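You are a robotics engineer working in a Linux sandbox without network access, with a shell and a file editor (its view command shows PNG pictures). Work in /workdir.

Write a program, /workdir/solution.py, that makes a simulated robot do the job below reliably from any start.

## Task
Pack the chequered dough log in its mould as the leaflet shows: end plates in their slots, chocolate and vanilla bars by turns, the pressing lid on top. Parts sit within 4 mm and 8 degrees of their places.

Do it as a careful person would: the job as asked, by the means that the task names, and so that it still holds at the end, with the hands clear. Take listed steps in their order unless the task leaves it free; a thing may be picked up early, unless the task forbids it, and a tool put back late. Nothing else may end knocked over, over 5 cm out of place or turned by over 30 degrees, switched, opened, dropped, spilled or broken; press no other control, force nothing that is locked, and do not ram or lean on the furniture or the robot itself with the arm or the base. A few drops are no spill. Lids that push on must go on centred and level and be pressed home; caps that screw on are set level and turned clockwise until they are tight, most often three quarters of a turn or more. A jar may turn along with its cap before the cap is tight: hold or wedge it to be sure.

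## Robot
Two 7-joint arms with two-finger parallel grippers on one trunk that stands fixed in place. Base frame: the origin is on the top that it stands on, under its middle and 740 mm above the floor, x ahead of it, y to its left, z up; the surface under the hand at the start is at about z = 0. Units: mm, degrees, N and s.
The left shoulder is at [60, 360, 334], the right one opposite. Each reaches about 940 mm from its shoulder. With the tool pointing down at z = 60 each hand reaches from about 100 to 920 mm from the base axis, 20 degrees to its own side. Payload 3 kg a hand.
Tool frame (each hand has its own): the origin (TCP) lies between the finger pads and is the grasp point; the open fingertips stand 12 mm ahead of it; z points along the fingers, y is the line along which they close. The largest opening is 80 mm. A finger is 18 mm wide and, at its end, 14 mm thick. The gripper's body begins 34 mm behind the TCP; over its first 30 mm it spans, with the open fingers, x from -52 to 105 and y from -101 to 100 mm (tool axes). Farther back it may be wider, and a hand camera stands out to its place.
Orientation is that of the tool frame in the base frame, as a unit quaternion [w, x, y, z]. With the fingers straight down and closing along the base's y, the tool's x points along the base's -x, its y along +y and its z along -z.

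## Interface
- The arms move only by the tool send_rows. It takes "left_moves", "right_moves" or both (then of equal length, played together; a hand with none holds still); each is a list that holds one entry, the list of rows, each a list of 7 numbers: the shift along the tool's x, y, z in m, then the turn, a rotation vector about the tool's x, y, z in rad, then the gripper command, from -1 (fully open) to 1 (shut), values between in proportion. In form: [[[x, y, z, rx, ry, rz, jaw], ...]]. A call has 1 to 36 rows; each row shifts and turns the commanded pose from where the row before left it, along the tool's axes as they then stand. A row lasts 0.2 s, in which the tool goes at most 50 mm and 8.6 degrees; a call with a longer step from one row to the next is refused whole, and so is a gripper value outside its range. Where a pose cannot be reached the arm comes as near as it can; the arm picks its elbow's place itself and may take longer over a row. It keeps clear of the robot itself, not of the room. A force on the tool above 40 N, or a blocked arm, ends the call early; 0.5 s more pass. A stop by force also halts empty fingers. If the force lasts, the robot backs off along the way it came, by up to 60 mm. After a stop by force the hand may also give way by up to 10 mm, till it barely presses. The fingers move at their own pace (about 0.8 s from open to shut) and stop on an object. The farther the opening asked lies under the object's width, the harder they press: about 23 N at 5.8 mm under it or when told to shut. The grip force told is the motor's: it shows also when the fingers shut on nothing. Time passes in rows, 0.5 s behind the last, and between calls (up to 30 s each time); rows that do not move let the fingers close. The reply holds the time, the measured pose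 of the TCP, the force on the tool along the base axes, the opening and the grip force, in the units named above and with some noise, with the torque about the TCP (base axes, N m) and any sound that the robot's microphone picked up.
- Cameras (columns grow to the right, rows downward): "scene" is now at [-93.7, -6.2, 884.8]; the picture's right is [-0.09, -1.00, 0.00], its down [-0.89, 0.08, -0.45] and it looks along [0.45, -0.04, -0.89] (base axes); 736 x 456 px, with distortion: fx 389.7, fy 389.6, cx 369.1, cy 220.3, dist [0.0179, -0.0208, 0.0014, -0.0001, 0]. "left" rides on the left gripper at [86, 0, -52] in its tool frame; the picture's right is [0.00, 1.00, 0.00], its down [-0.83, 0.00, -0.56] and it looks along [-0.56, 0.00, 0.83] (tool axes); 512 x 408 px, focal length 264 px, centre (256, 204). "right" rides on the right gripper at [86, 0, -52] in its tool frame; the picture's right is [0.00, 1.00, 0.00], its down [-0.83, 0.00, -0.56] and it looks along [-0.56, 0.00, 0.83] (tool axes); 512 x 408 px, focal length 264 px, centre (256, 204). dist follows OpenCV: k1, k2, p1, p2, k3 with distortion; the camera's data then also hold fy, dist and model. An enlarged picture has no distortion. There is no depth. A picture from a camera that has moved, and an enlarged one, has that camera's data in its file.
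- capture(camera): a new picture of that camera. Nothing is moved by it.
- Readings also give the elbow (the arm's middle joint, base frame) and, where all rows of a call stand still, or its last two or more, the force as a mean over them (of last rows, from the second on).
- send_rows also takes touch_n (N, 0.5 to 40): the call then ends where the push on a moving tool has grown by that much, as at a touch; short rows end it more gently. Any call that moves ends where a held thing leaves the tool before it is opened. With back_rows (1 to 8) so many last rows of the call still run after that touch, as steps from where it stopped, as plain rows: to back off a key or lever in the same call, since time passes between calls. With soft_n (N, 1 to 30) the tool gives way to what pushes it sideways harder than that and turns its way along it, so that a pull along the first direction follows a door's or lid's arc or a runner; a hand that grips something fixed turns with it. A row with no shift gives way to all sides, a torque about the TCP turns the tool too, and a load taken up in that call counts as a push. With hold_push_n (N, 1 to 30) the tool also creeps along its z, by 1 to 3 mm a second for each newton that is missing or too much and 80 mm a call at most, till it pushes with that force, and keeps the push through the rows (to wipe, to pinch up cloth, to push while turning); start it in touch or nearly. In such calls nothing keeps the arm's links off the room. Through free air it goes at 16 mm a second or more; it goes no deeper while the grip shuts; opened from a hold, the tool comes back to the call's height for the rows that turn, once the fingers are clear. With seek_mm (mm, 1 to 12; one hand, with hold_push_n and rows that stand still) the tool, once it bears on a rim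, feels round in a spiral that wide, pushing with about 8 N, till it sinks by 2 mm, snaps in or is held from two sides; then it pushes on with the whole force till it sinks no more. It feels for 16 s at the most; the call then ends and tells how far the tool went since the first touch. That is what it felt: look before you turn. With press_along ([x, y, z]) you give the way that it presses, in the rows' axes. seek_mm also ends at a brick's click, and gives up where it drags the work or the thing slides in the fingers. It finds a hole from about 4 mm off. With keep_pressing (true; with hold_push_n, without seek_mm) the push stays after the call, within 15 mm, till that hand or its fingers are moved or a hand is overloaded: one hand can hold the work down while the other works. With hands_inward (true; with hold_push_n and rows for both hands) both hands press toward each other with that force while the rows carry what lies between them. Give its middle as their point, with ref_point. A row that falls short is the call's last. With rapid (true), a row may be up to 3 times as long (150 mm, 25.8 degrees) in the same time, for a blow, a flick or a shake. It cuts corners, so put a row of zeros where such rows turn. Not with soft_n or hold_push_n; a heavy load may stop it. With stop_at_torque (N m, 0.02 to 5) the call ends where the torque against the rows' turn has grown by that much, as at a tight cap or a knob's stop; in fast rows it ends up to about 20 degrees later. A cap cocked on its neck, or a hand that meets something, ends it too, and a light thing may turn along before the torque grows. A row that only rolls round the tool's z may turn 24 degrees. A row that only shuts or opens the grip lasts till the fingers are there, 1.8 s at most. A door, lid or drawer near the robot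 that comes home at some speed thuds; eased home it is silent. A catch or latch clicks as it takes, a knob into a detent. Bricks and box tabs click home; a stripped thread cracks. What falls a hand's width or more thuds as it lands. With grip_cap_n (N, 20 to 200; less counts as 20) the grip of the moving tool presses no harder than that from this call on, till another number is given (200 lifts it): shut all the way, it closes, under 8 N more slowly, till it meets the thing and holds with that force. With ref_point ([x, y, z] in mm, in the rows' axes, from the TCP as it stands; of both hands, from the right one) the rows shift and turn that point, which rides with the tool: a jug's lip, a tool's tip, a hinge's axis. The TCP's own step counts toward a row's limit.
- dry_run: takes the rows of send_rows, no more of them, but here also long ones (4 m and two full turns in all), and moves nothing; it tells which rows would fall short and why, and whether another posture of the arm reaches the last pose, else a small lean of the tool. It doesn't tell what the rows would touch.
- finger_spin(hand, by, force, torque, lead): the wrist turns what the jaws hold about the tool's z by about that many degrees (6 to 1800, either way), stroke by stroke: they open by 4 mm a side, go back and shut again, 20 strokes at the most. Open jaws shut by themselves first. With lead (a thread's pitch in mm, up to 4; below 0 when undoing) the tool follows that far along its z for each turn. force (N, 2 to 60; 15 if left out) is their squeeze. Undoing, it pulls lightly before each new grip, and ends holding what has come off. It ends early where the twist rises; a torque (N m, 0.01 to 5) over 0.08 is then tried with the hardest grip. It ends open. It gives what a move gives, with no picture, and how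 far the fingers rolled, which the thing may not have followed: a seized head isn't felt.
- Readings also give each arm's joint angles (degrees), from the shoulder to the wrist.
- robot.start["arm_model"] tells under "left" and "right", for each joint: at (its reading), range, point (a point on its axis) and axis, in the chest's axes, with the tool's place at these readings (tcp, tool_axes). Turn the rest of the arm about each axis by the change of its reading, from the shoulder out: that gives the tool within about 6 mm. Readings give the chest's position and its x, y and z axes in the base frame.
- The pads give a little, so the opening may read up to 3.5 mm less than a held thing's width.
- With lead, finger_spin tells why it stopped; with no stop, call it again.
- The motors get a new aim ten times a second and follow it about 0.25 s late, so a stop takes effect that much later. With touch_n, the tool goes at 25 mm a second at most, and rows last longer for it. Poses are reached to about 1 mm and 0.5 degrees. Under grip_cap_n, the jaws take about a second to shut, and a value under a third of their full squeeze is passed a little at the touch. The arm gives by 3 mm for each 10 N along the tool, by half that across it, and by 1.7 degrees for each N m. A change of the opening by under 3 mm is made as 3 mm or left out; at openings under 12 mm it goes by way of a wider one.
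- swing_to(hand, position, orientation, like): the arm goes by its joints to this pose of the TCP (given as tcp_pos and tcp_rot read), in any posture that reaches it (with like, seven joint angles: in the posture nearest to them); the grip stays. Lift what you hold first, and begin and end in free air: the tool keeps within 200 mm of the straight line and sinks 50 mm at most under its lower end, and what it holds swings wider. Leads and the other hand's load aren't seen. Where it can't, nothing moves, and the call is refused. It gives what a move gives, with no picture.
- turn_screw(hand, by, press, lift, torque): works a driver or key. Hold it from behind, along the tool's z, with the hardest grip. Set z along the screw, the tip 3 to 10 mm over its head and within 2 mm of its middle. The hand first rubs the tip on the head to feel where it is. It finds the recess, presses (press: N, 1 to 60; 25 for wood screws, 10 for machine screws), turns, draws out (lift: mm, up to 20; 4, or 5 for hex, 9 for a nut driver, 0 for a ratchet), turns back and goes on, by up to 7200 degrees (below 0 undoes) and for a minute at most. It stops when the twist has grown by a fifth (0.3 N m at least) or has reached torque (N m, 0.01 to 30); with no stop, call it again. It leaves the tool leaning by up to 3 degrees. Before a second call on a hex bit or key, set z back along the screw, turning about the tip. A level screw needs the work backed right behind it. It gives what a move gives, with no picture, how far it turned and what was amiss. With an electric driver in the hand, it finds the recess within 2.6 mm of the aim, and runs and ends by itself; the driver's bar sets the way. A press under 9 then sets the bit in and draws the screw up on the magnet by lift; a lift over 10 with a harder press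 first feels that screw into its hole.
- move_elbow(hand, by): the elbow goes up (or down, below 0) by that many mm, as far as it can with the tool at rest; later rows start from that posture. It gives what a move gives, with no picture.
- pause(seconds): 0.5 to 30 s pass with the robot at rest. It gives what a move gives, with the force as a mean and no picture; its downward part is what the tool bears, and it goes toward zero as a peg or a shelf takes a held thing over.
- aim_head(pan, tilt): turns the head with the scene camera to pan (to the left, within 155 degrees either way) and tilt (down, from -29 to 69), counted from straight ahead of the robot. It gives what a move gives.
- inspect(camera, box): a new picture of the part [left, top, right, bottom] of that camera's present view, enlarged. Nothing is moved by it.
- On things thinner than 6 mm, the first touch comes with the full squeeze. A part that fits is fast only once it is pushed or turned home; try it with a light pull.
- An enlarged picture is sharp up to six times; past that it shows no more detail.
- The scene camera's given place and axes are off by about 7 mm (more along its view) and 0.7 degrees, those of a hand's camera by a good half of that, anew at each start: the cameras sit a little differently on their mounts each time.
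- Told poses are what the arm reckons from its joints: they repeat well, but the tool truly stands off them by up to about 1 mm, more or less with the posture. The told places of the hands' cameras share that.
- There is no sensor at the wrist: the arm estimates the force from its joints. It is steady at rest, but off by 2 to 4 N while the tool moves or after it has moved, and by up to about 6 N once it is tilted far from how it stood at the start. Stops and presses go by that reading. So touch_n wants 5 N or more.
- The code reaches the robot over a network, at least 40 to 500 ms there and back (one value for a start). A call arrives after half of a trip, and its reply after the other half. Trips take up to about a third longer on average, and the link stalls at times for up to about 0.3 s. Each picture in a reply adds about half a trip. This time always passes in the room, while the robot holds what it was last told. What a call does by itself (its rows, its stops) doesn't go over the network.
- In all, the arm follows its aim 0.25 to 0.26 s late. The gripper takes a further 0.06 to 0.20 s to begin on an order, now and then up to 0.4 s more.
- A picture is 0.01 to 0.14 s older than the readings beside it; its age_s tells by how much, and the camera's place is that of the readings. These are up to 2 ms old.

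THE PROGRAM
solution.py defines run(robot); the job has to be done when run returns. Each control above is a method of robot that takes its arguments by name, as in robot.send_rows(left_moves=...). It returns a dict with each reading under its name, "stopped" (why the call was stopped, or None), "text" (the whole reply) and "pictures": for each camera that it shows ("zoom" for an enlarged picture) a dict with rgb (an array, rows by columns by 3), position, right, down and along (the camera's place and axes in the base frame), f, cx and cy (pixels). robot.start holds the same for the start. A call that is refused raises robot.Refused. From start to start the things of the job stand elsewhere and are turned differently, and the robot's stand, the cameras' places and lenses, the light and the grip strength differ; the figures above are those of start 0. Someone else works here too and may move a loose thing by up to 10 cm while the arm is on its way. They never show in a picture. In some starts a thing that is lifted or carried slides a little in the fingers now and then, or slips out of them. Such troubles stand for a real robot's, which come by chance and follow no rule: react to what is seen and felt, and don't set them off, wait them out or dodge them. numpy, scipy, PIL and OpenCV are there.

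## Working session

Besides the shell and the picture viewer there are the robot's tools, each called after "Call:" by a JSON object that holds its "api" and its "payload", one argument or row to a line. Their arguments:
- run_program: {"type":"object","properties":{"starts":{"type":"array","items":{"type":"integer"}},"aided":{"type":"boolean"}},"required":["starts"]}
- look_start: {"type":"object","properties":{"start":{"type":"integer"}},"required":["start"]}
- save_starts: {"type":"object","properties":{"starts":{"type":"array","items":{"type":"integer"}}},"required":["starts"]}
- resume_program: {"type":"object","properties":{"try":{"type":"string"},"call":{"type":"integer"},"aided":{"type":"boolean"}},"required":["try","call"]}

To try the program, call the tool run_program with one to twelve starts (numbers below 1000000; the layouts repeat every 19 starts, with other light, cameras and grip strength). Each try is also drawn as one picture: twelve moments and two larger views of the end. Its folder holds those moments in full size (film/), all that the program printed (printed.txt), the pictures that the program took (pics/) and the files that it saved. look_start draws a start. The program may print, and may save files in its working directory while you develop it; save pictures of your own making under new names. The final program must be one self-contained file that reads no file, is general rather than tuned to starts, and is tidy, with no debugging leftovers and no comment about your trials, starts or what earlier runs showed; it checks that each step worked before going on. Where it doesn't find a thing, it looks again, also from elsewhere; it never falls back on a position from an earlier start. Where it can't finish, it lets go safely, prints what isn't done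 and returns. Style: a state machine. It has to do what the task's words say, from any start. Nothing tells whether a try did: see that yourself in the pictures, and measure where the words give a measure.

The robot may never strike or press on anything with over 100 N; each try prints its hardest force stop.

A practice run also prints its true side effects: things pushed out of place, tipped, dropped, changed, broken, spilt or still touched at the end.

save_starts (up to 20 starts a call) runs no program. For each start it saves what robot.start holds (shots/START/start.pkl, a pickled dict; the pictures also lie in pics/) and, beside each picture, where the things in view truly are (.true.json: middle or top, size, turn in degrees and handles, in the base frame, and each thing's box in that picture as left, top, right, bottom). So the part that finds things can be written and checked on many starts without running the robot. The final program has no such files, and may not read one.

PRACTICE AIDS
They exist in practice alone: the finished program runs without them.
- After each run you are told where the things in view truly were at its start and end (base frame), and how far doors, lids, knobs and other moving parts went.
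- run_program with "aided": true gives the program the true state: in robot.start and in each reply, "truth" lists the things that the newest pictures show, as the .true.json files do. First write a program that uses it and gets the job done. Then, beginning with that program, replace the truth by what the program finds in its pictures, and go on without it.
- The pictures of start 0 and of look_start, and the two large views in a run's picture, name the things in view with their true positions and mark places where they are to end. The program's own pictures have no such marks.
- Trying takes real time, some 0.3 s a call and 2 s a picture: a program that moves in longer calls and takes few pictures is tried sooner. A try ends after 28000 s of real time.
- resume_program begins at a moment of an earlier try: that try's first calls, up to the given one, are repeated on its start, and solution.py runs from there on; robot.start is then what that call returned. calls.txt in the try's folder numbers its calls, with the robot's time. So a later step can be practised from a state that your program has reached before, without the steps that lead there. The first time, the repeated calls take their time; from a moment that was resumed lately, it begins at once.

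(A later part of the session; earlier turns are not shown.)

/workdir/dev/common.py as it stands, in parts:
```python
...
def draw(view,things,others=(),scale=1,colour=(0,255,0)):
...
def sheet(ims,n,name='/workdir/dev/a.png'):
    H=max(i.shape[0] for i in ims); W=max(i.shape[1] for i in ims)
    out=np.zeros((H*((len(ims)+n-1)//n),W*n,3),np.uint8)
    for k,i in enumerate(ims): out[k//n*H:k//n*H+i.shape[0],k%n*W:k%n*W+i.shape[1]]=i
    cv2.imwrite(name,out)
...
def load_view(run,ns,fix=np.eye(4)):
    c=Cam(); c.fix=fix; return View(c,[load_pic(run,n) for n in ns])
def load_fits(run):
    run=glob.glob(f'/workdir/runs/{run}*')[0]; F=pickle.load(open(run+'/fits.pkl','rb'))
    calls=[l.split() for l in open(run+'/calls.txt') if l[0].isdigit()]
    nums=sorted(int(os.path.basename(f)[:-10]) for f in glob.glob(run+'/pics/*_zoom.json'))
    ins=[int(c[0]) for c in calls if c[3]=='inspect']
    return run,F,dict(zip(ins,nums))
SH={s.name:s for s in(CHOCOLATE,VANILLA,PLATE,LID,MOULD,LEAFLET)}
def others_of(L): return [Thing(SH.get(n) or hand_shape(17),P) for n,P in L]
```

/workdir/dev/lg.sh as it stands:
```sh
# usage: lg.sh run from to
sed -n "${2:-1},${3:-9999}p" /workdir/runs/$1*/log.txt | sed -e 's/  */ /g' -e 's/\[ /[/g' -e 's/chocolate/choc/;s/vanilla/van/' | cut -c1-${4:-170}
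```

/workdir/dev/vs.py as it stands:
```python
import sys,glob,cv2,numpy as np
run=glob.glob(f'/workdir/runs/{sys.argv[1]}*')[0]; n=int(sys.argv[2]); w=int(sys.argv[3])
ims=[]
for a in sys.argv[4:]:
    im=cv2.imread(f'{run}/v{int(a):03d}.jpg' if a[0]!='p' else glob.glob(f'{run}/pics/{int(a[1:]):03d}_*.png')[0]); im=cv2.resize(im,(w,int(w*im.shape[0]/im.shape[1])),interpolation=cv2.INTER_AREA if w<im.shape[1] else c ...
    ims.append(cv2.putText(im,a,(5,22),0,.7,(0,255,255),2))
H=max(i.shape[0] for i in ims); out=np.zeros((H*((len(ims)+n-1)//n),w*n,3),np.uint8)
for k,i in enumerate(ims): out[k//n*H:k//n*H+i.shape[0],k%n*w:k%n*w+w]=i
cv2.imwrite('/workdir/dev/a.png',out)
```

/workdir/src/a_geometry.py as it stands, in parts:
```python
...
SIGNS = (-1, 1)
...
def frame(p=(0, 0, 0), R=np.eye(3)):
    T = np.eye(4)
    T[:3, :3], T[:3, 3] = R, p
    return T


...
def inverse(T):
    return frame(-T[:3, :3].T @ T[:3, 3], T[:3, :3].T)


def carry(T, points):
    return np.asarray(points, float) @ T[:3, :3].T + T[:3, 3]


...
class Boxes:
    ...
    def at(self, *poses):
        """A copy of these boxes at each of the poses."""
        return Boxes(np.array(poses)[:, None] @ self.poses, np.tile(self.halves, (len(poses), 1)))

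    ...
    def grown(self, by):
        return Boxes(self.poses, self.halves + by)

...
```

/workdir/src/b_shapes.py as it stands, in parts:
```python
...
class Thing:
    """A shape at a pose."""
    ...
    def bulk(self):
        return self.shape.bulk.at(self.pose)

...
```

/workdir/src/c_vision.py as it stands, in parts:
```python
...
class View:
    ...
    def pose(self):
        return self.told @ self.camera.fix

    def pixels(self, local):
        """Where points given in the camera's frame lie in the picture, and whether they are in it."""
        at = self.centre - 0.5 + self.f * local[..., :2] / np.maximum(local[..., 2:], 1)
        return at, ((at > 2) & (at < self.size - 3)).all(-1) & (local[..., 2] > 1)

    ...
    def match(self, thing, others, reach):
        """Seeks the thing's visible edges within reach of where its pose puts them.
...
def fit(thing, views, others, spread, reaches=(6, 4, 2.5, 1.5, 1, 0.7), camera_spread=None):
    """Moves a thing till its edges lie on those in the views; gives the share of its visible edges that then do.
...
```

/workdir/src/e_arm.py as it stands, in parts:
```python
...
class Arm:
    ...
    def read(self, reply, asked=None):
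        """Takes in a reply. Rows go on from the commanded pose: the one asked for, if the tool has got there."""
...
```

```bash
cd /workdir && grep -n "^[a-z]\|plan\|dry\|!!" runs/021_start0/log.txt | sed -e 's/  */ /g' | cut -c1-260 | tail -60
```

```text
50:bring #46 t=72 cpu=20 end plate 1
55:lower #49 t=76 cpu=20 end plate 1
63:check #56 t=85 cpu=20 end plate 1
68:choose #60 t=88 cpu=21 end plate 1
69: plan ('right', array([ 379.4, -260.9, 51. ]), array([ 0., 0., 33., 0., 0., 180.]), 15, 0)
70:approach #60 t=88 cpu=21 end plate 2
78: dry every row is in reach
81: dry every row is in reach
82:grasp #69 t=95 cpu=21 end plate 2
89:bring #75 t=102 cpu=22 end plate 2
94:lower #78 t=108 cpu=22 end plate 2
102:check #85 t=117 cpu=22 end plate 2
107:choose #89 t=119 cpu=22 end plate 2
108: plan ('left', array([487.5, 195.8, 19. ]), array([ 0. , 0. , 13.5, 0. , 0. , 0. ]), 28, 0)
109:approach #89 t=119 cpu=22 bar 1 of layer 1
115: dry every row is in reach
118: dry every row is in reach
119:grasp #100 t=133 cpu=23 bar 1 of layer 1
126:bring #106 t=140 cpu=23 bar 1 of layer 1
131:lower #109 t=147 cpu=24 bar 1 of layer 1
139:check #116 t=158 cpu=24 bar 1 of layer 1
144:choose #120 t=160 cpu=25 bar 1 of layer 1
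145: plan ('left', array([ 271.8, -174.1, 10.7]), array([ 0. , 0. , 13.5, 0. , 0. , 0. ]), 23, 0)
146:approach #120 t=160 cpu=26 bar 2 of layer 1
151: !! Setback('the left hand has no room at the vanilla bar')
152:recover #126 t=170 cpu=26 bar 2 of layer 1
154:search #127 t=172 cpu=26 bar 2 of layer 1
159:choose #136 t=179 cpu=28 bar 2 of layer 1
160: plan ('left', array([ 256.8, -311.9, 20.6]), array([ 0. , 0. , 13.5, 0. , 0. , 180. ]), 28, 0)
161:approach #136 t=179 cpu=31 bar 2 of layer 1
167: dry left hand would fall short: row 1, 2, 3, 4 (row 1: the arm would meet the robot's body; short by 16.0 mm and 0.0 degrees; another posture of the arm reaches the last pose)
168: !! Setback('the left hand has no room at the vanilla bar')
169:recover #142 t=193 cpu=32 bar 2 of layer 1
171:search #143 t=195 cpu=32 bar 2 of layer 1
174:choose #151 t=202 cpu=33 bar 2 of layer 1
175: plan None
176:search #151 t=202 cpu=37 bar 2 of layer 1
177:choose #157 t=208 cpu=37 bar 2 of layer 1
178: plan None
179:search #157 t=208 cpu=41 bar 2 of layer 1
180:choose #163 t=214 cpu=42 bar 2 of layer 1
181: plan None
182:search #163 t=214 cpu=46 bar 2 of layer 1
183:choose #169 t=220 cpu=46 bar 2 of layer 1
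184: plan None
185:search #169 t=220 cpu=50 bar 2 of layer 1
186:choose #175 t=225 cpu=50 bar 2 of layer 1
187: plan None
188:search #175 t=225 cpu=55 bar 2 of layer 1
189:choose #181 t=232 cpu=55 bar 2 of layer 1
190: plan None
191:search #181 t=232 cpu=60 bar 2 of layer 1
192:choose #187 t=239 cpu=61 bar 2 of layer 1
193: plan None
194:search #187 t=239 cpu=65 bar 2 of layer 1
195:choose #193 t=244 cpu=65 bar 2 of layer 1
196: plan None
197:search #193 t=244 cpu=69 bar 2 of layer 1
198:choose #199 t=250 cpu=70 bar 2 of layer 1
199:finish #199 t=250 cpu=70 bar 2 of layer 1
```

```bash
cd /workdir && sh dev/lg.sh 021_start0 1 32; echo ...;  sh dev/lg.sh 021_start0 144 175
```

```text
get_bearings #0 t=0 cpu=1 None
 v9 settle mould 0.87 at [380.7 51.4 -13.7] moved [1.4 -0.7 -13.7 -0. -0. 0.3] 
 v9 settle leaflet 0.67 at [571.7 78.4 -10.7] moved [-4.8 9.5 -10.7 -0. -0. 0.9] 
 #12 swing right [-50. -23. 101. 130. 30. 50. 111.] off 1.7
 #13 r to [380.7 51.4 220. ] off [-0.8 0.1 -0.3] [0.1 0.1 0.2] F [0.1, -2.1, 0.7] w 80.0 0.1
 #15 r to [380.7 51.4 160. ] off [-0.4 0.6 0.1] [-0.3 0.3 0.1] F [-0.8, -0.9, 2.1] w 80.0 0.0
 #17 r to [380.7 51.4 170. ] off [-0.2 -0.7 0.4] [-0.2 0. 0.2] F [-0.2, -0.6, -0.3] w 80.0 0.1
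 v14 settle mould 0.69 at [371.8 50.3 -1.6] moved [-1.1 8.8 12.1 0. 0. -0.1] err [1.8 0.3 -1.6] 0.2 tilt 0.0/0 
 v14 correct_camera mould 0.92 at [370.3 48.8 0. ] moved [-1.5 1.6 -0. -0. 0. -0. ] err [0.3 -1.2 0. ] 0.2 tilt 0.0/0 [-1.7 -1.2 -2.2 -0.3 0. 0. ]
 #23 swing left [-12. -16. 58. 146. 19. 44. -49.] off 2.6
 #24 l to [370.3 48.8 220. ] off [0.3 -0.3 0. ] [0.1 -0.1 -0. ] F [-0.3, -1.5, -0.5] w 80.0 0.0
 #26 l to [370.3 48.8 160. ] off [0.1 0.1 0.6] [0. 0.2 -0.1] F [0.0, -2.1, -0.5] w 80.0 0.1
 #28 l to [370.3 48.8 170. ] off [0.4 -0.6 0.5] [-0.2 -0.1 -0.1] F [0.6, -2.2, -2.6] w 80.0 0.1
 v25 settle mould 0.48 at [371.2 45.4 -2.8] moved [-3.3 -0.9 -2.8 -0. -0. -0.6] err [1.2 -4.6 -2.8] -0.4 tilt 0.0/0 
 v25 correct_camera mould 0.93 at [370.1 48.5 -0. ] moved [3. 1.1 -0. -0. -0. 0.1] err [0.1 -1.5 -0. ] -0.3 tilt 0.0/0 [3.6 -0.1 -2.4 -0.2 -0.1 0.4]
 v9 correct_camera mould 0.87 at [370.1 48.5 -0. ] moved [-0. -0. -0. -0. -0. 0.] err [0.1 -1.5 -0. ] -0.3 tilt 0.0/0 [-1.1 -2.6 -16.1 -0.4 0.2 0.5]
 v9 settle leaflet 0.43 at [567.4 70.3 0.1] moved [8.3 -4.1 10.9 0. 0. 1.1] 
 v9 settle end plate 0.79 at [437.9 -266.7 51. ] moved [3. 2.4 -0. -0.2 0. 3. ] err [-1.1 -1.7 -0. ] 1.0 tilt 0.2/0 
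 v9 settle end plate 0.81 at [378.5 -262.8 51. ] moved [-2.9 1.2 -0. -0. 0. 2.6] err [-0.5 -1.8 -0. ] 0.6 tilt 0.0/0 
 v9 settle van bar 0.69 at [277.3 -176.1 9. ] moved [-3.3 -0.1 -10. 0.3 0.1 -1.3] err [3.3 -4.1 -10. ] -1.3 tilt 0.3/0 
 v9 settle van bar 0.90 at [298.1 -96.9 19. ] moved [-2.2 -3.1 -0. -0.3 -0. 1.8] err [6.1 -2.9 -0. ] -0.2 tilt 0.3/0 
 v9 settle van bar 0.98 at [257.2 -312.2 19.7] moved [3.7 2.9 0.7 0.1 -10. 0.4] err [-1.8 -0.2 0.7] 0.4 tilt 10.0/9 
 v9 settle van bar 0.70 at [269.3 -226.8 19. ] moved [-2.4 1.6 -0. 0. -0. 0. ] err [-1.7 -0.8 -0. ] 0.0 tilt 0.0/0 
 v9 settle choc bar 1.00 at [420.5 319.4 19. ] moved [-1.6 0.5 0. 0.1 -0. -1.8] err [1.5 -1.6 0. ] 0.2 tilt 0.1/0 
 v9 settle choc bar 1.00 at [373.3 230.7 19. ] moved [1.3 0.7 0. -0.3 -0. -0.2] err [1.3 -1.3 0. ] -0.2 tilt 0.3/0 
 v9 settle choc bar 1.00 at [320.6 326.4 19. ] moved [-1.7 2.4 0. 0.1 -0. -1.8] err [1.6 -1.6 0. ] 0.2 tilt 0.1/0 
 v9 settle choc bar 0.97 at [262.8 252.9 19. ] moved [1.2 -3.2 0. 0.1 0. 1.8] err [0.8 -1.1 0. ] -0.2 tilt 0.1/0 
 v9 settle choc bar 0.93 at [487.5 195.8 19. ] moved [0.4 -3.5 0. 0. -0. -3.4] err [-0.5 -2.2 1. ] -6.4 tilt 0.0/9 
 v9 settle pressing lid 0.95 at [417.6 -177. 28. ] moved [-0.7 0.9 -0. 0.1 0. -3. ] err [-0.4 -2. -0. ] -0.0 tilt 0.1/0 
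choose #29 t=40 cpu=19 None
 plan ('right', array([437.9, -266.7, 51. ]), array([0., 0., 33., 0., 0., 0.]), 15, 0)
approach #29 t=40 cpu=19 end plate 1
...
choose #120 t=160 cpu=25 bar 1 of layer 1
 plan ('left', array([271.8, -174.1, 10.7]), array([0. , 0. , 13.5, 0. , 0. , 0. ]), 23, 0)
approach #120 t=160 cpu=26 bar 2 of layer 1
 #123 swing left [62. 19. 8. 111. -3. 51. -112.] off 2.5
 #124 l to [270. -217.4 213.4] off [0.1 0.1 -0.2] [0. 0. 0.] F [0.6, -1.1, -1.0] w 0.0 16.5
 #125 l to [270.1 -217.4 213.3] off [0.1 0.1 -0.2] [0. 0. 0.] F [0.5, -1.4, -0.9] w 23.0 0.1
 v126 settle van bar 0.85 at [267.9 -167.9 -0.9] moved [4.2 -5.9 -11.7 -0. -0.2 -0. ] err [-6.1 4.1 -19.9] 0.3 tilt 0.9/0 
 !! Setback('the left hand has no room at the van bar')
recover #126 t=170 cpu=26 bar 2 of layer 1
 #127 l to [270.5 -217.5 238. ] off [0.1 0.5 0.3] [0. 0. 0.] F [-1.6, -1.0, -0.7] w 23.0 0.2
search #127 t=172 cpu=26 bar 2 of layer 1
 v136 settle van bar 0.68 at [279.7 -177.8 -1.1] moved [-12.4 9.1 0.1 0.7 -0. -1.6] err [5.7 -5.8 -20.1] -1.3 tilt 0.7/0 
 v136 settle van bar 0.96 at [256.8 -311.9 20.6] moved [1.2 3.9 -0. 0.2 -0.1 -0.2] err [-2.2 0.1 1.6] 0.2 tilt 9.6/9 
 v136 settle van bar 0.69 at [269.4 -226.8 18.9] moved [1.5 -1.1 -0. 0.1 -0. -0.4] err [-1.6 -0.8 -0.1] 0.1 tilt 0.2/0 
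 v136 settle pressing lid 0.96 at [416.9 -176.8 28.9] moved [1.4 1.4 -0. -0. -0. -0.6] err [-1.1 -1.8 0.9] -0.1 tilt 0.2/0 
choose #136 t=179 cpu=28 bar 2 of layer 1
 plan ('left', array([256.8, -311.9, 20.6]), array([0. , 0. , 13.5, 0. , 0. , 180. ]), 28, 0)
approach #136 t=179 cpu=31 bar 2 of layer 1
 #138 swing left [69. 52. 5. 54. -7. 84. -17.] off 0.9
 #139 l to [295.5 -347.7 221. ] off [-0.2 -0.7 -1.1] [-0.1 0.1 0.1] F [0.4, -1.4, -1.9] w 0.0 18.4
 #140 l to [295.4 -347.9 220.7] off [-0.1 -0.5 -0.8] [-0.1 0.1 0.1] F [0.2, -1.4, -1.7] w 28.0 0.0
 v141 settle van bar 0.98 at [260.3 -312.8 19.7] moved [-0.9 -3.5 -0.7 -0.3 -0.9 -0.4] err [1.3 -0.8 0.7] -0.2 tilt 10.5/9 
 v141 settle van bar 0.82 at [273.5 -224.3 7.5] moved [-4. -2.7 -11.5 -0.6 -0. -0.2] err [2.5 1.7 -11.5] -0.0 tilt 0.6/0 
 dry left hand would fall short: row 1, 2, 3, 4 (row 1: the arm would meet the robot's body; short by 16.0 mm and 0.0 degrees; another posture of the arm reaches the last
 !! Setback('the left hand has no room at the van bar')
recover #142 t=193 cpu=32 bar 2 of layer 1
 #143 l to [295.5 -352.5 245.2] off [0.7 0.4 0.1] [0.1 -0.1 -0.1] F [0.4, -0.8, -0.3] w 28.0 0.1
search #143 t=195 cpu=32 bar 2 of layer 1
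 v151 settle van bar 0.97 at [257.2 -312.1 19.8] moved [0.6 3.2 0. 0.2 0.1 0.7] err [-1.8 -0.1 0.8] 0.5 tilt 10.5/9 
 v151 settle van bar 0.67 at [270. -227.2 17.5] moved [3.3 3. 10. 0.7 0. 0.2] err [-1. -1.2 -1.5] 0.2 tilt 0.2/0 
choose #151 t=202 cpu=33 bar 2 of layer 1
 plan None
```

```bash
cd /workdir && python dev/vs.py 021_start0 2 760 9 126 136 141
```

```text
(no output)
```

View /workdir/dev/a.png

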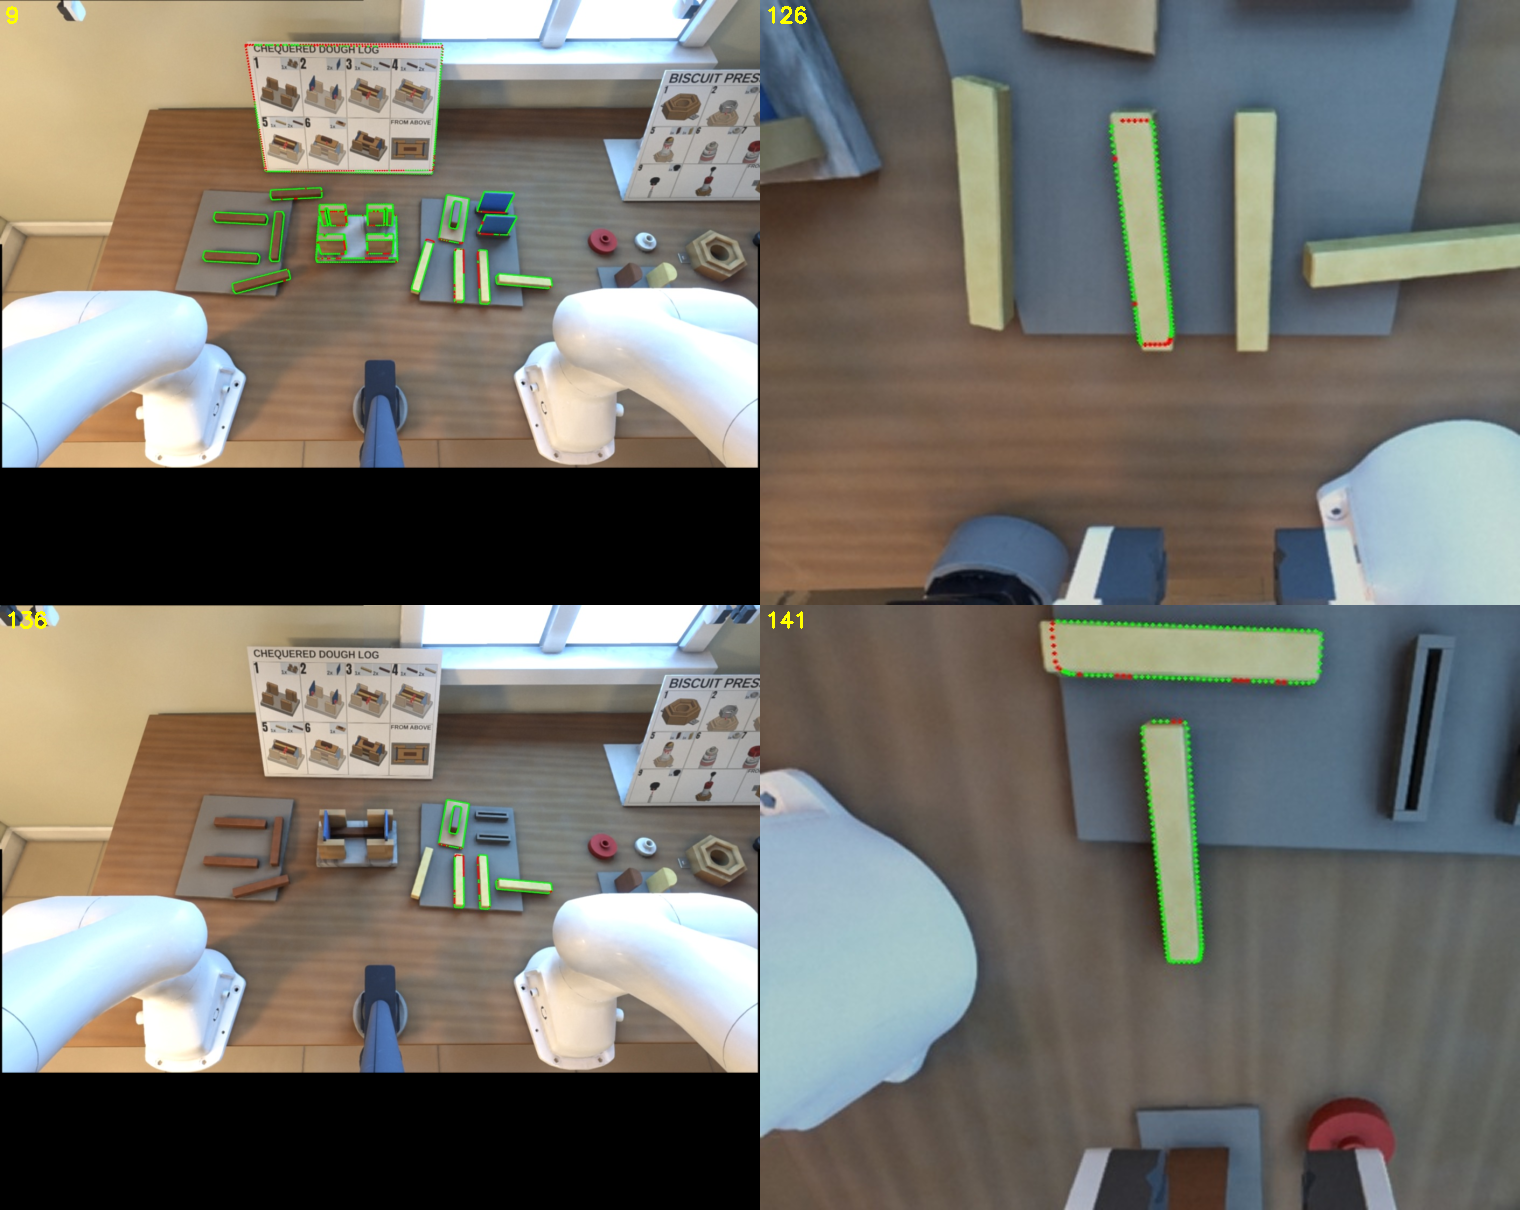

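```bash
cd /workdir && cat > dev/r1.py <<'E'
exec(open('/workdir/dev/common.py').read())
run,F,M=load_fits('021_start0'); ims=[]
for n,name,sh,first,last,fix,oth in F:
    if n not in (126,141) or abs(last[2,3]-19)<5: continue
    v=load_view(run,[M[n]],fix); v.camera.corrected=True; O=others_of(oth)
    for z in (last[2,3],9,19):
        ray=last[:3,3]-v.pose[:3,3]
        t=Thing(SH[sh],frame(ray*(z-last[2,3])/ray[2])@last)
        s=fit(t,[v],O,(5,5,.1,.1,.1,4),(3.5,2.5,1.5,1,.7))
        P,N,off,c,g=v.match(t,O,1.5); L=carry(inverse(t.pose),P); Nl=N@t.pose[:3,:3]
        print(n,z,round(s,2),t.pose[:3,3],g.mean(),[(k,sg,round(np.median(off[Nl[:,k]*sg>.7]),2),round(np.median(c[Nl[:,k]*sg>.7]),2)) for k in(0,1) for sg in SIGNS])
    im=draw(v,[t],O,3); at=v.pixels(carry(inverse(v.pose),t.bulk.grown(8).corners))[0]*3; lo=at.min(0).clip(0).astype(int); hi=at.max(0).astype(int)
    im=im[lo[1]:hi[1],lo[0]:hi[0]]; ims.append(im if im.shape[0]<im.shape[1] else np.rot90(im).copy())
sheet(ims,1)
E
python dev/r1.py
```

```text
126 -0.9276762692545106 0.9 [ 263.52 -167.61   -0.88] 0.8341653909524545 [(0, -1, np.float64(-0.41), np.float64(0.01)), (0, 1, np.float64(0.06), np.float64(0.51)), (1, -1, np.float64(-0.38), np.float64(0.5)), (1, 1, np.float64(-0.5), np.float64(0.41))]
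126 9 0.46 [ 272.44 -170.06    8.98] 0.7953571018189581 [(0, -1, np.float64(0.02), np.float64(0.41)), (0, 1, np.float64(2.6), np.float64(0.37)), (1, -1, np.float64(-0.93), np.float64(0.53)), (1, 1, np.float64(-0.74), np.float64(0.42))]
126 19 0.47 [ 273.62 -171.06   19.02] 0.7684065572584107 [(0, -1, np.float64(-0.07), np.float64(0.43)), (0, 1, np.float64(-1.54), np.float64(0.66)), (1, -1, np.float64(-2.25), np.float64(0.67)), (1, 1, np.float64(-0.01), np.float64(0.38))]
141 7.489828316742465 0.75 [ 273.54 -224.37    7.48] 0.6858932655634211 [(0, -1, np.float64(0.04), np.float64(0.4)), (0, 1, np.float64(-0.26), np.float64(0.01)), (1, -1, np.float64(-0.23), np.float64(0.52)), (1, 1, np.float64(-0.69), np.float64(0.47))]
141 9 0.58 [ 273.37 -224.67    8.99] 0.6822727186739763 [(0, -1, np.float64(0.03), np.float64(0.4)), (0, 1, np.float64(0.04), np.float64(0.0)), (1, -1, np.float64(-0.2), np.float64(0.52)), (1, 1, np.float64(-0.82), np.float64(0.49))]
141 19 0.69 [ 272.22 -226.75   18.98] 0.6584064042718699 [(0, -1, np.float64(-0.03), np.float64(0.41)), (0, 1, np.float64(-0.0), np.float64(0.55)), (1, -1, np.float64(-0.01), np.float64(0.5)), (1, 1, np.float64(-1.71), np.float64(0.59))]
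```

```bash
cd /workdir && f() { grep -n "plan\|short\|!!" runs/021_start$1/log.txt | sed -e 's/  */ /g;s/array//g' | cut -c1-${2:-200} | uniq -f1 -c; }; f 1; f 3; f 9 
```

```text
      1 109: plan ('right', ([ 472.2, -374.3, 51. ]), ([ 0., 0., 33., 0., 0., 0.]), 15, 0)
      1 147: plan ('right', ([ 412., -373., 51.]), ([ 0., 0., 33., 0., 0., 180.]), 15, 0)
      1 187: plan ('left', ([471.3, 280.1, 20.4]), ([ 0. , 0. , 13.5, 0. , 0. , 0. ]), 28, 0)
      1 224: plan ('left', ([ 305.9, -285. , 19.4]), ([ 0. , 0. , 13.5, 0. , 0. , 0. ]), 28, 0)
      1 266: plan ('left', ([402.5, 213.2, 19.8]), ([ 0. , 0. , 13.5, 0. , 0. , 180. ]), 28, 0)
      1 275: !! Setback('the chocolate bar is no longer where it was')
      1 328: plan ('left', ([442.4, 257.5, 20.5]), ([ 0. , 0. , 13.5, 0. , 0. , 0. ]), 28, 0)
      1 365: plan ('left', ([ 300.6, -337.7, 18.3]), ([ 0. , 0. , 13.5, 0. , 0. , 0. ]), 28, 0)
      1 403: plan ('right', ([303.2, 223.4, 20.4]), ([ 0. , 0. , 13.5, 0. , 0. , 0. ]), 28, 0)
      1 441: plan ('left', ([ 256.8, -187.6, 8.5]), ([ 0. , 0. , 14. , -15.7, 0. , 179.3]), 28, 0)
      1 481: plan ('right', ([364.4, 270.5, 20.7]), ([ 0. , 0. , 13.5, 0. , 0. , 0. ]), 28, 0)
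      1 517: plan ('right', ([ 319.9, -421. , 19.7]), ([ 0. , 0. , 14.5, 31.3, -0. , 177.3]), 28, 0)
      1 541: !! Setback('the vanilla bar is not in the fingers')
      1 573: plan ('left', ([ 258.8, -287.8, 27.5]), ([ 0. , 0. , 13.5, 0. , 0. , 0. ]), 28, 0)
      1 609: plan ('right', ([219.3, 243.7, 20.8]), ([ 0. , 0. , 14. , -15.7, 0. , 179.3]), 28, 0)
      1 638: plan ('right', ([219.5, 243.5, 20.8]), ([ 0. , 0. , 14. , -15.7, 0. , 179.3]), 28, 0)
      1 668: plan ('right', ([219.4, 243.5, 20.7]), ([ 0. , 0. , 14. , -15.7, 0. , 179.3]), 28, 0)
      1 696: plan ('right', ([219.5, 243.5, 20.7]), ([ 0. , 0. , 14. , -15.7, 0. , 179.3]), 28, 0)
      1 725: plan ('right', ([219.7, 243.8, 20.8]), ([ 0. , 0. , 14. , -15.7, 0. , 179.3]), 28, 0)
      1 16: !! Setback('the right camera does not show the mould where it was')
      1 117: plan ('right', ([ 477.6, -473.9, 51. ]), ([ 0., 0., 33., 0., 0., 0.]), 15, 0)
      1 157: plan ('right', ([ 417. , -464.7, 51. ]), ([ 0., 0., 33., 0., 0., 0.]), 15, 0)
      1 197: plan ('left', ([395.3, 131.4, 20.2]), ([ 0. , 0. , 13.5, 0. , 0. , 0. ]), 28, 0)
      1 236: plan ('left', ([ 257.7, -299.6, 22.4]), ([ 0. , 0. , 13.5, 0. , 0. , 180. ]), 28, 0)
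      1 277: plan ('right', ([296.2, 142.4, 20.4]), ([ 0. , 0. , 13.5, 0. , 0. , 0. ]), 28, 0)
      1 315: plan ('left', ([ 306.5, -383.7, 19.5]), ([ 0. , 0. , 13.5, 0. , 0. , 0. ]), 28, 0)
      1 356: plan ('left', ([345.9, 135.1, 19.4]), ([ 0. , 0. , 13.5, 0. , 0. , 180. ]), 28, 0)
      1 392: plan ('right', ([ 310.2, -491.2, 18.9]), ([ 0. , 0. , 14. , 15.7, -0. , 179.3]), 28, 0)
      1 438: plan ('left', ([403. , 23.8, 19.9]), ([ 0. , 0. , 13.5, 0. , 0. , 0. ]), 32, -4)
      1 477: plan ('right', ([ 306.7, -440.3, 18.3]), ([ 0., 0., 15., 0., 30., 0.]), 28, 0)
      1 519: plan ('right', ([207. , 241.1, 21.3]), ([ 0. , 0. , 14.5, -31.3, 0. , 177.3]), 28, 0)
      1 525: dry right hand would fall short: row 2, 3, 4, 5 (row 2: the arm would meet the robot's body; short by 34.0 mm and 2.0 degrees; another posture of the arm reaches the last pose)
      1 526: !! Setback('the right hand has no room at the chocolate bar')
      1 534: plan ('right', ([196.6, 233. , 19. ]), ([ 0. , 0. , 14.5, 0. , -20. , 0. ]), 28, 0)
      1 540: dry right hand would fall short: row 3, 4, 5 (row 3: the arm would meet the robot's body; short by 39.0 mm and 0.0 degrees; another posture of the arm reaches the last pose)
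      1 541: !! Setback('the right hand has no room at the chocolate bar')
      1 547: plan ('right', ([197.2, 233.6, 18.4]), ([ 0. , 0. , 14.5, -31.3, 0. , 177.3]), 28, 0)
      1 553: dry right hand would fall short: row 3, 4, 5 (row 3: the arm would meet the robot's body; short by 39.0 mm and 0.0 degrees; another posture of the arm reaches the last pose)
      1 554: !! Setback('the right hand has no room at the chocolate bar')
      1 561: plan ('right', ([196.5, 233. , 19. ]), ([ 0. , 0. , 14.5, 0. , -20. , 0. ]), 28, 0)
      1 567: dry right hand would fall short: row 3, 4, 5 (row 3: the arm would meet the robot's body; short by 41.0 mm and 0.0 degrees; another posture of the arm reaches the last pose)
      1 568: !! Setback('the right hand has no room at the chocolate bar')
      1 588: plan ('right', ([208.6, 245.8, 20.4]), ([ 0. , 0. , 14.5, -31.3, 0. , 177.3]), 28, 0)
      1 594: dry right hand would fall short: row 3, 4, 5 (row 3: the arm would meet the robot's body; short by 41.0 mm and 0.0 degrees; another posture of the arm reaches the last pose)
      1 595: !! Setback('the right hand has no room at the chocolate bar')
      1 603: plan ('right', ([196.6, 233. , 19. ]), ([ 0. , 0. , 14.5, 0. , -20. , 0. ]), 28, 0)
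      1 609: dry right hand would fall short: row 3, 4, 5 (row 3: the arm would meet the robot's body; short by 42.0 mm and 0.0 degrees; another posture of the arm reaches the last pose)
      1 610: !! Setback('the right hand has no room at the chocolate bar')
      1 630: plan ('right', ([207.9, 245.7, 19.7]), ([ 0., 0., 15., 0., -30., 0.]), 28, 0)
      1 636: dry right hand would fall short: row 3, 4, 5 (row 3: the arm would meet the robot's body; short by 21.0 mm and 0.0 degrees; another posture of the arm reaches the last pose)
      1 637: !! Setback('the right hand has no room at the chocolate bar')
      1 659: plan ('right', ([208. , 245.9, 19.6]), ([ 0., 0., 15., 0., -30., 0.]), 28, 0)
      1 665: dry right hand would fall short: row 3, 4, 5 (row 3: the arm would meet the robot's body; short by 44.0 mm and 0.0 degrees; another posture of the arm reaches the last pose)
      1 666: !! Setback('the right hand has no room at the chocolate bar')
      1 687: plan ('right', ([208. , 245.8, 19.4]), ([ 0., 0., 15., 0., -30., 0.]), 28, 0)
      1 693: dry right hand would fall short: row 2, 3, 4, 5 (row 2: the arm would meet the robot's body; short by 47.0 mm and 4.0 degrees; another posture of the arm reaches the last pose)
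      1 694: !! Setback('the right hand has no room at the chocolate bar')
      1 702: plan ('right', ([196.4, 233. , 19. ]), ([ 0. , 0. , 14.5, 0. , -20. , 0. ]), 28, 0)
      1 708: dry right hand would fall short: row 3, 4, 5 (row 3: the arm would meet the robot's body; short by 38.0 mm and 0.0 degrees; another posture of the arm reaches the last pose)
      1 709: !! Setback('the right hand has no room at the chocolate bar')
      1 31: plan ('right', ([ 407.5, -268. , 51. ]), ([ 0., 0., 33., 0., 0., 0.]), 15, 0)
      1 76: plan ('left', ([ 345.5, -269.7, 51. ]), ([ 0., 0., 33., 0., 0., 0.]), 15, 0)
      1 115: plan ('left', ([438.5, 335.9, 19. ]), ([ 0. , 0. , 13.5, 0. , 0. , 0. ]), 28, 0)
      1 153: plan ('left', ([ 179.1, -112.4, 21.1]), ([ 0. , 0. , 13.5, 0. , 0. , 180. ]), 28, 0)
      1 191: plan ('right', ([258.1, 277.8, 19. ]), ([ 0. , 0. , 13.5, 0. , 0. , 180. ]), 28, 0)
      1 228: plan ('left', ([ 215.2, -309.4, 19.4]), ([ 0., 0., 14., 0., -10., 0.]), 28, 0)
      1 270: plan ('right', ([310.8, 276.9, 19.3]), ([ 0. , 0. , 13.5, 0. , 0. , 0. ]), 28, 0)
      1 306: plan ('left', ([ 231.3, -192.9, 19.5]), ([ 0. , 0. , 13.5, 0. , 0. , 0. ]), 23, 0)
      1 313: !! Setback('the left hand has no room at the vanilla bar')
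      1 323: plan ('left', ([ 251.3, -234. , 18.8]), ([ 0. , 0. , 13.5, 0. , 0. , 0. ]), 23, 0)
      1 331: !! Setback('the left hand has no room at the vanilla bar')
      1 339: plan ('left', ([ 232.1, -194.9, 18.2]), ([ 0. , 0. , 13.5, 0. , 0. , 180. ]), 23, 0)
      1 346: !! Setback('the left hand has no room at the vanilla bar')
      1 353: plan ('left', ([ 251.7, -234.2, 18. ]), ([ 0. , 0. , 13.5, 0. , 0. , 180. ]), 23, 0)
      1 360: !! Setback('the left hand has no room at the vanilla bar')
      1 367: plan ('left', ([ 252.1, -234.5, 16.7]), ([ 0., 0., 14., 0., -10., 0.]), 23, 0)
      1 375: !! Setback('the left hand has no room at the vanilla bar')
      1 383: plan ('left', ([ 232. , -195. , 17.8]), ([ 0., 0., 14., 0., 10., 0.]), 23, 0)
      1 391: !! Setback('the left hand has no room at the vanilla bar')
      1 399: plan ('left', ([ 251.9, -234.4, 17.2]), ([ 0., 0., 14., 0., 10., 0.]), 23, 0)
      1 407: !! Setback('the left hand has no room at the vanilla bar')
      1 415: plan ('left', ([ 231.8, -194.8, 18.7]), ([ 0. , 0. , 14. , 15.7, -0. , 179.3]), 28, 0)
      1 455: plan ('right', ([350. , 355.1, 20.4]), ([ 0. , 0. , 13.5, 0. , 0. , 0. ]), 28, 0)
      1 491: plan ('left', ([ 249. , -232.4, 18. ]), ([ 0. , 0. , 14. , 15.7, -0. , 179.3]), 28, 0)
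      1 530: plan ('right', ([200.4, 208.5, 20. ]), ([ 0. , 0. , 14. , -15.7, 0. , 179.3]), 28, 0)
      1 566: plan ('right', ([ 375.1, -161.4, 18.2]), ([0., 0., 9., 0., 0., 0.]), 28, 0)
```

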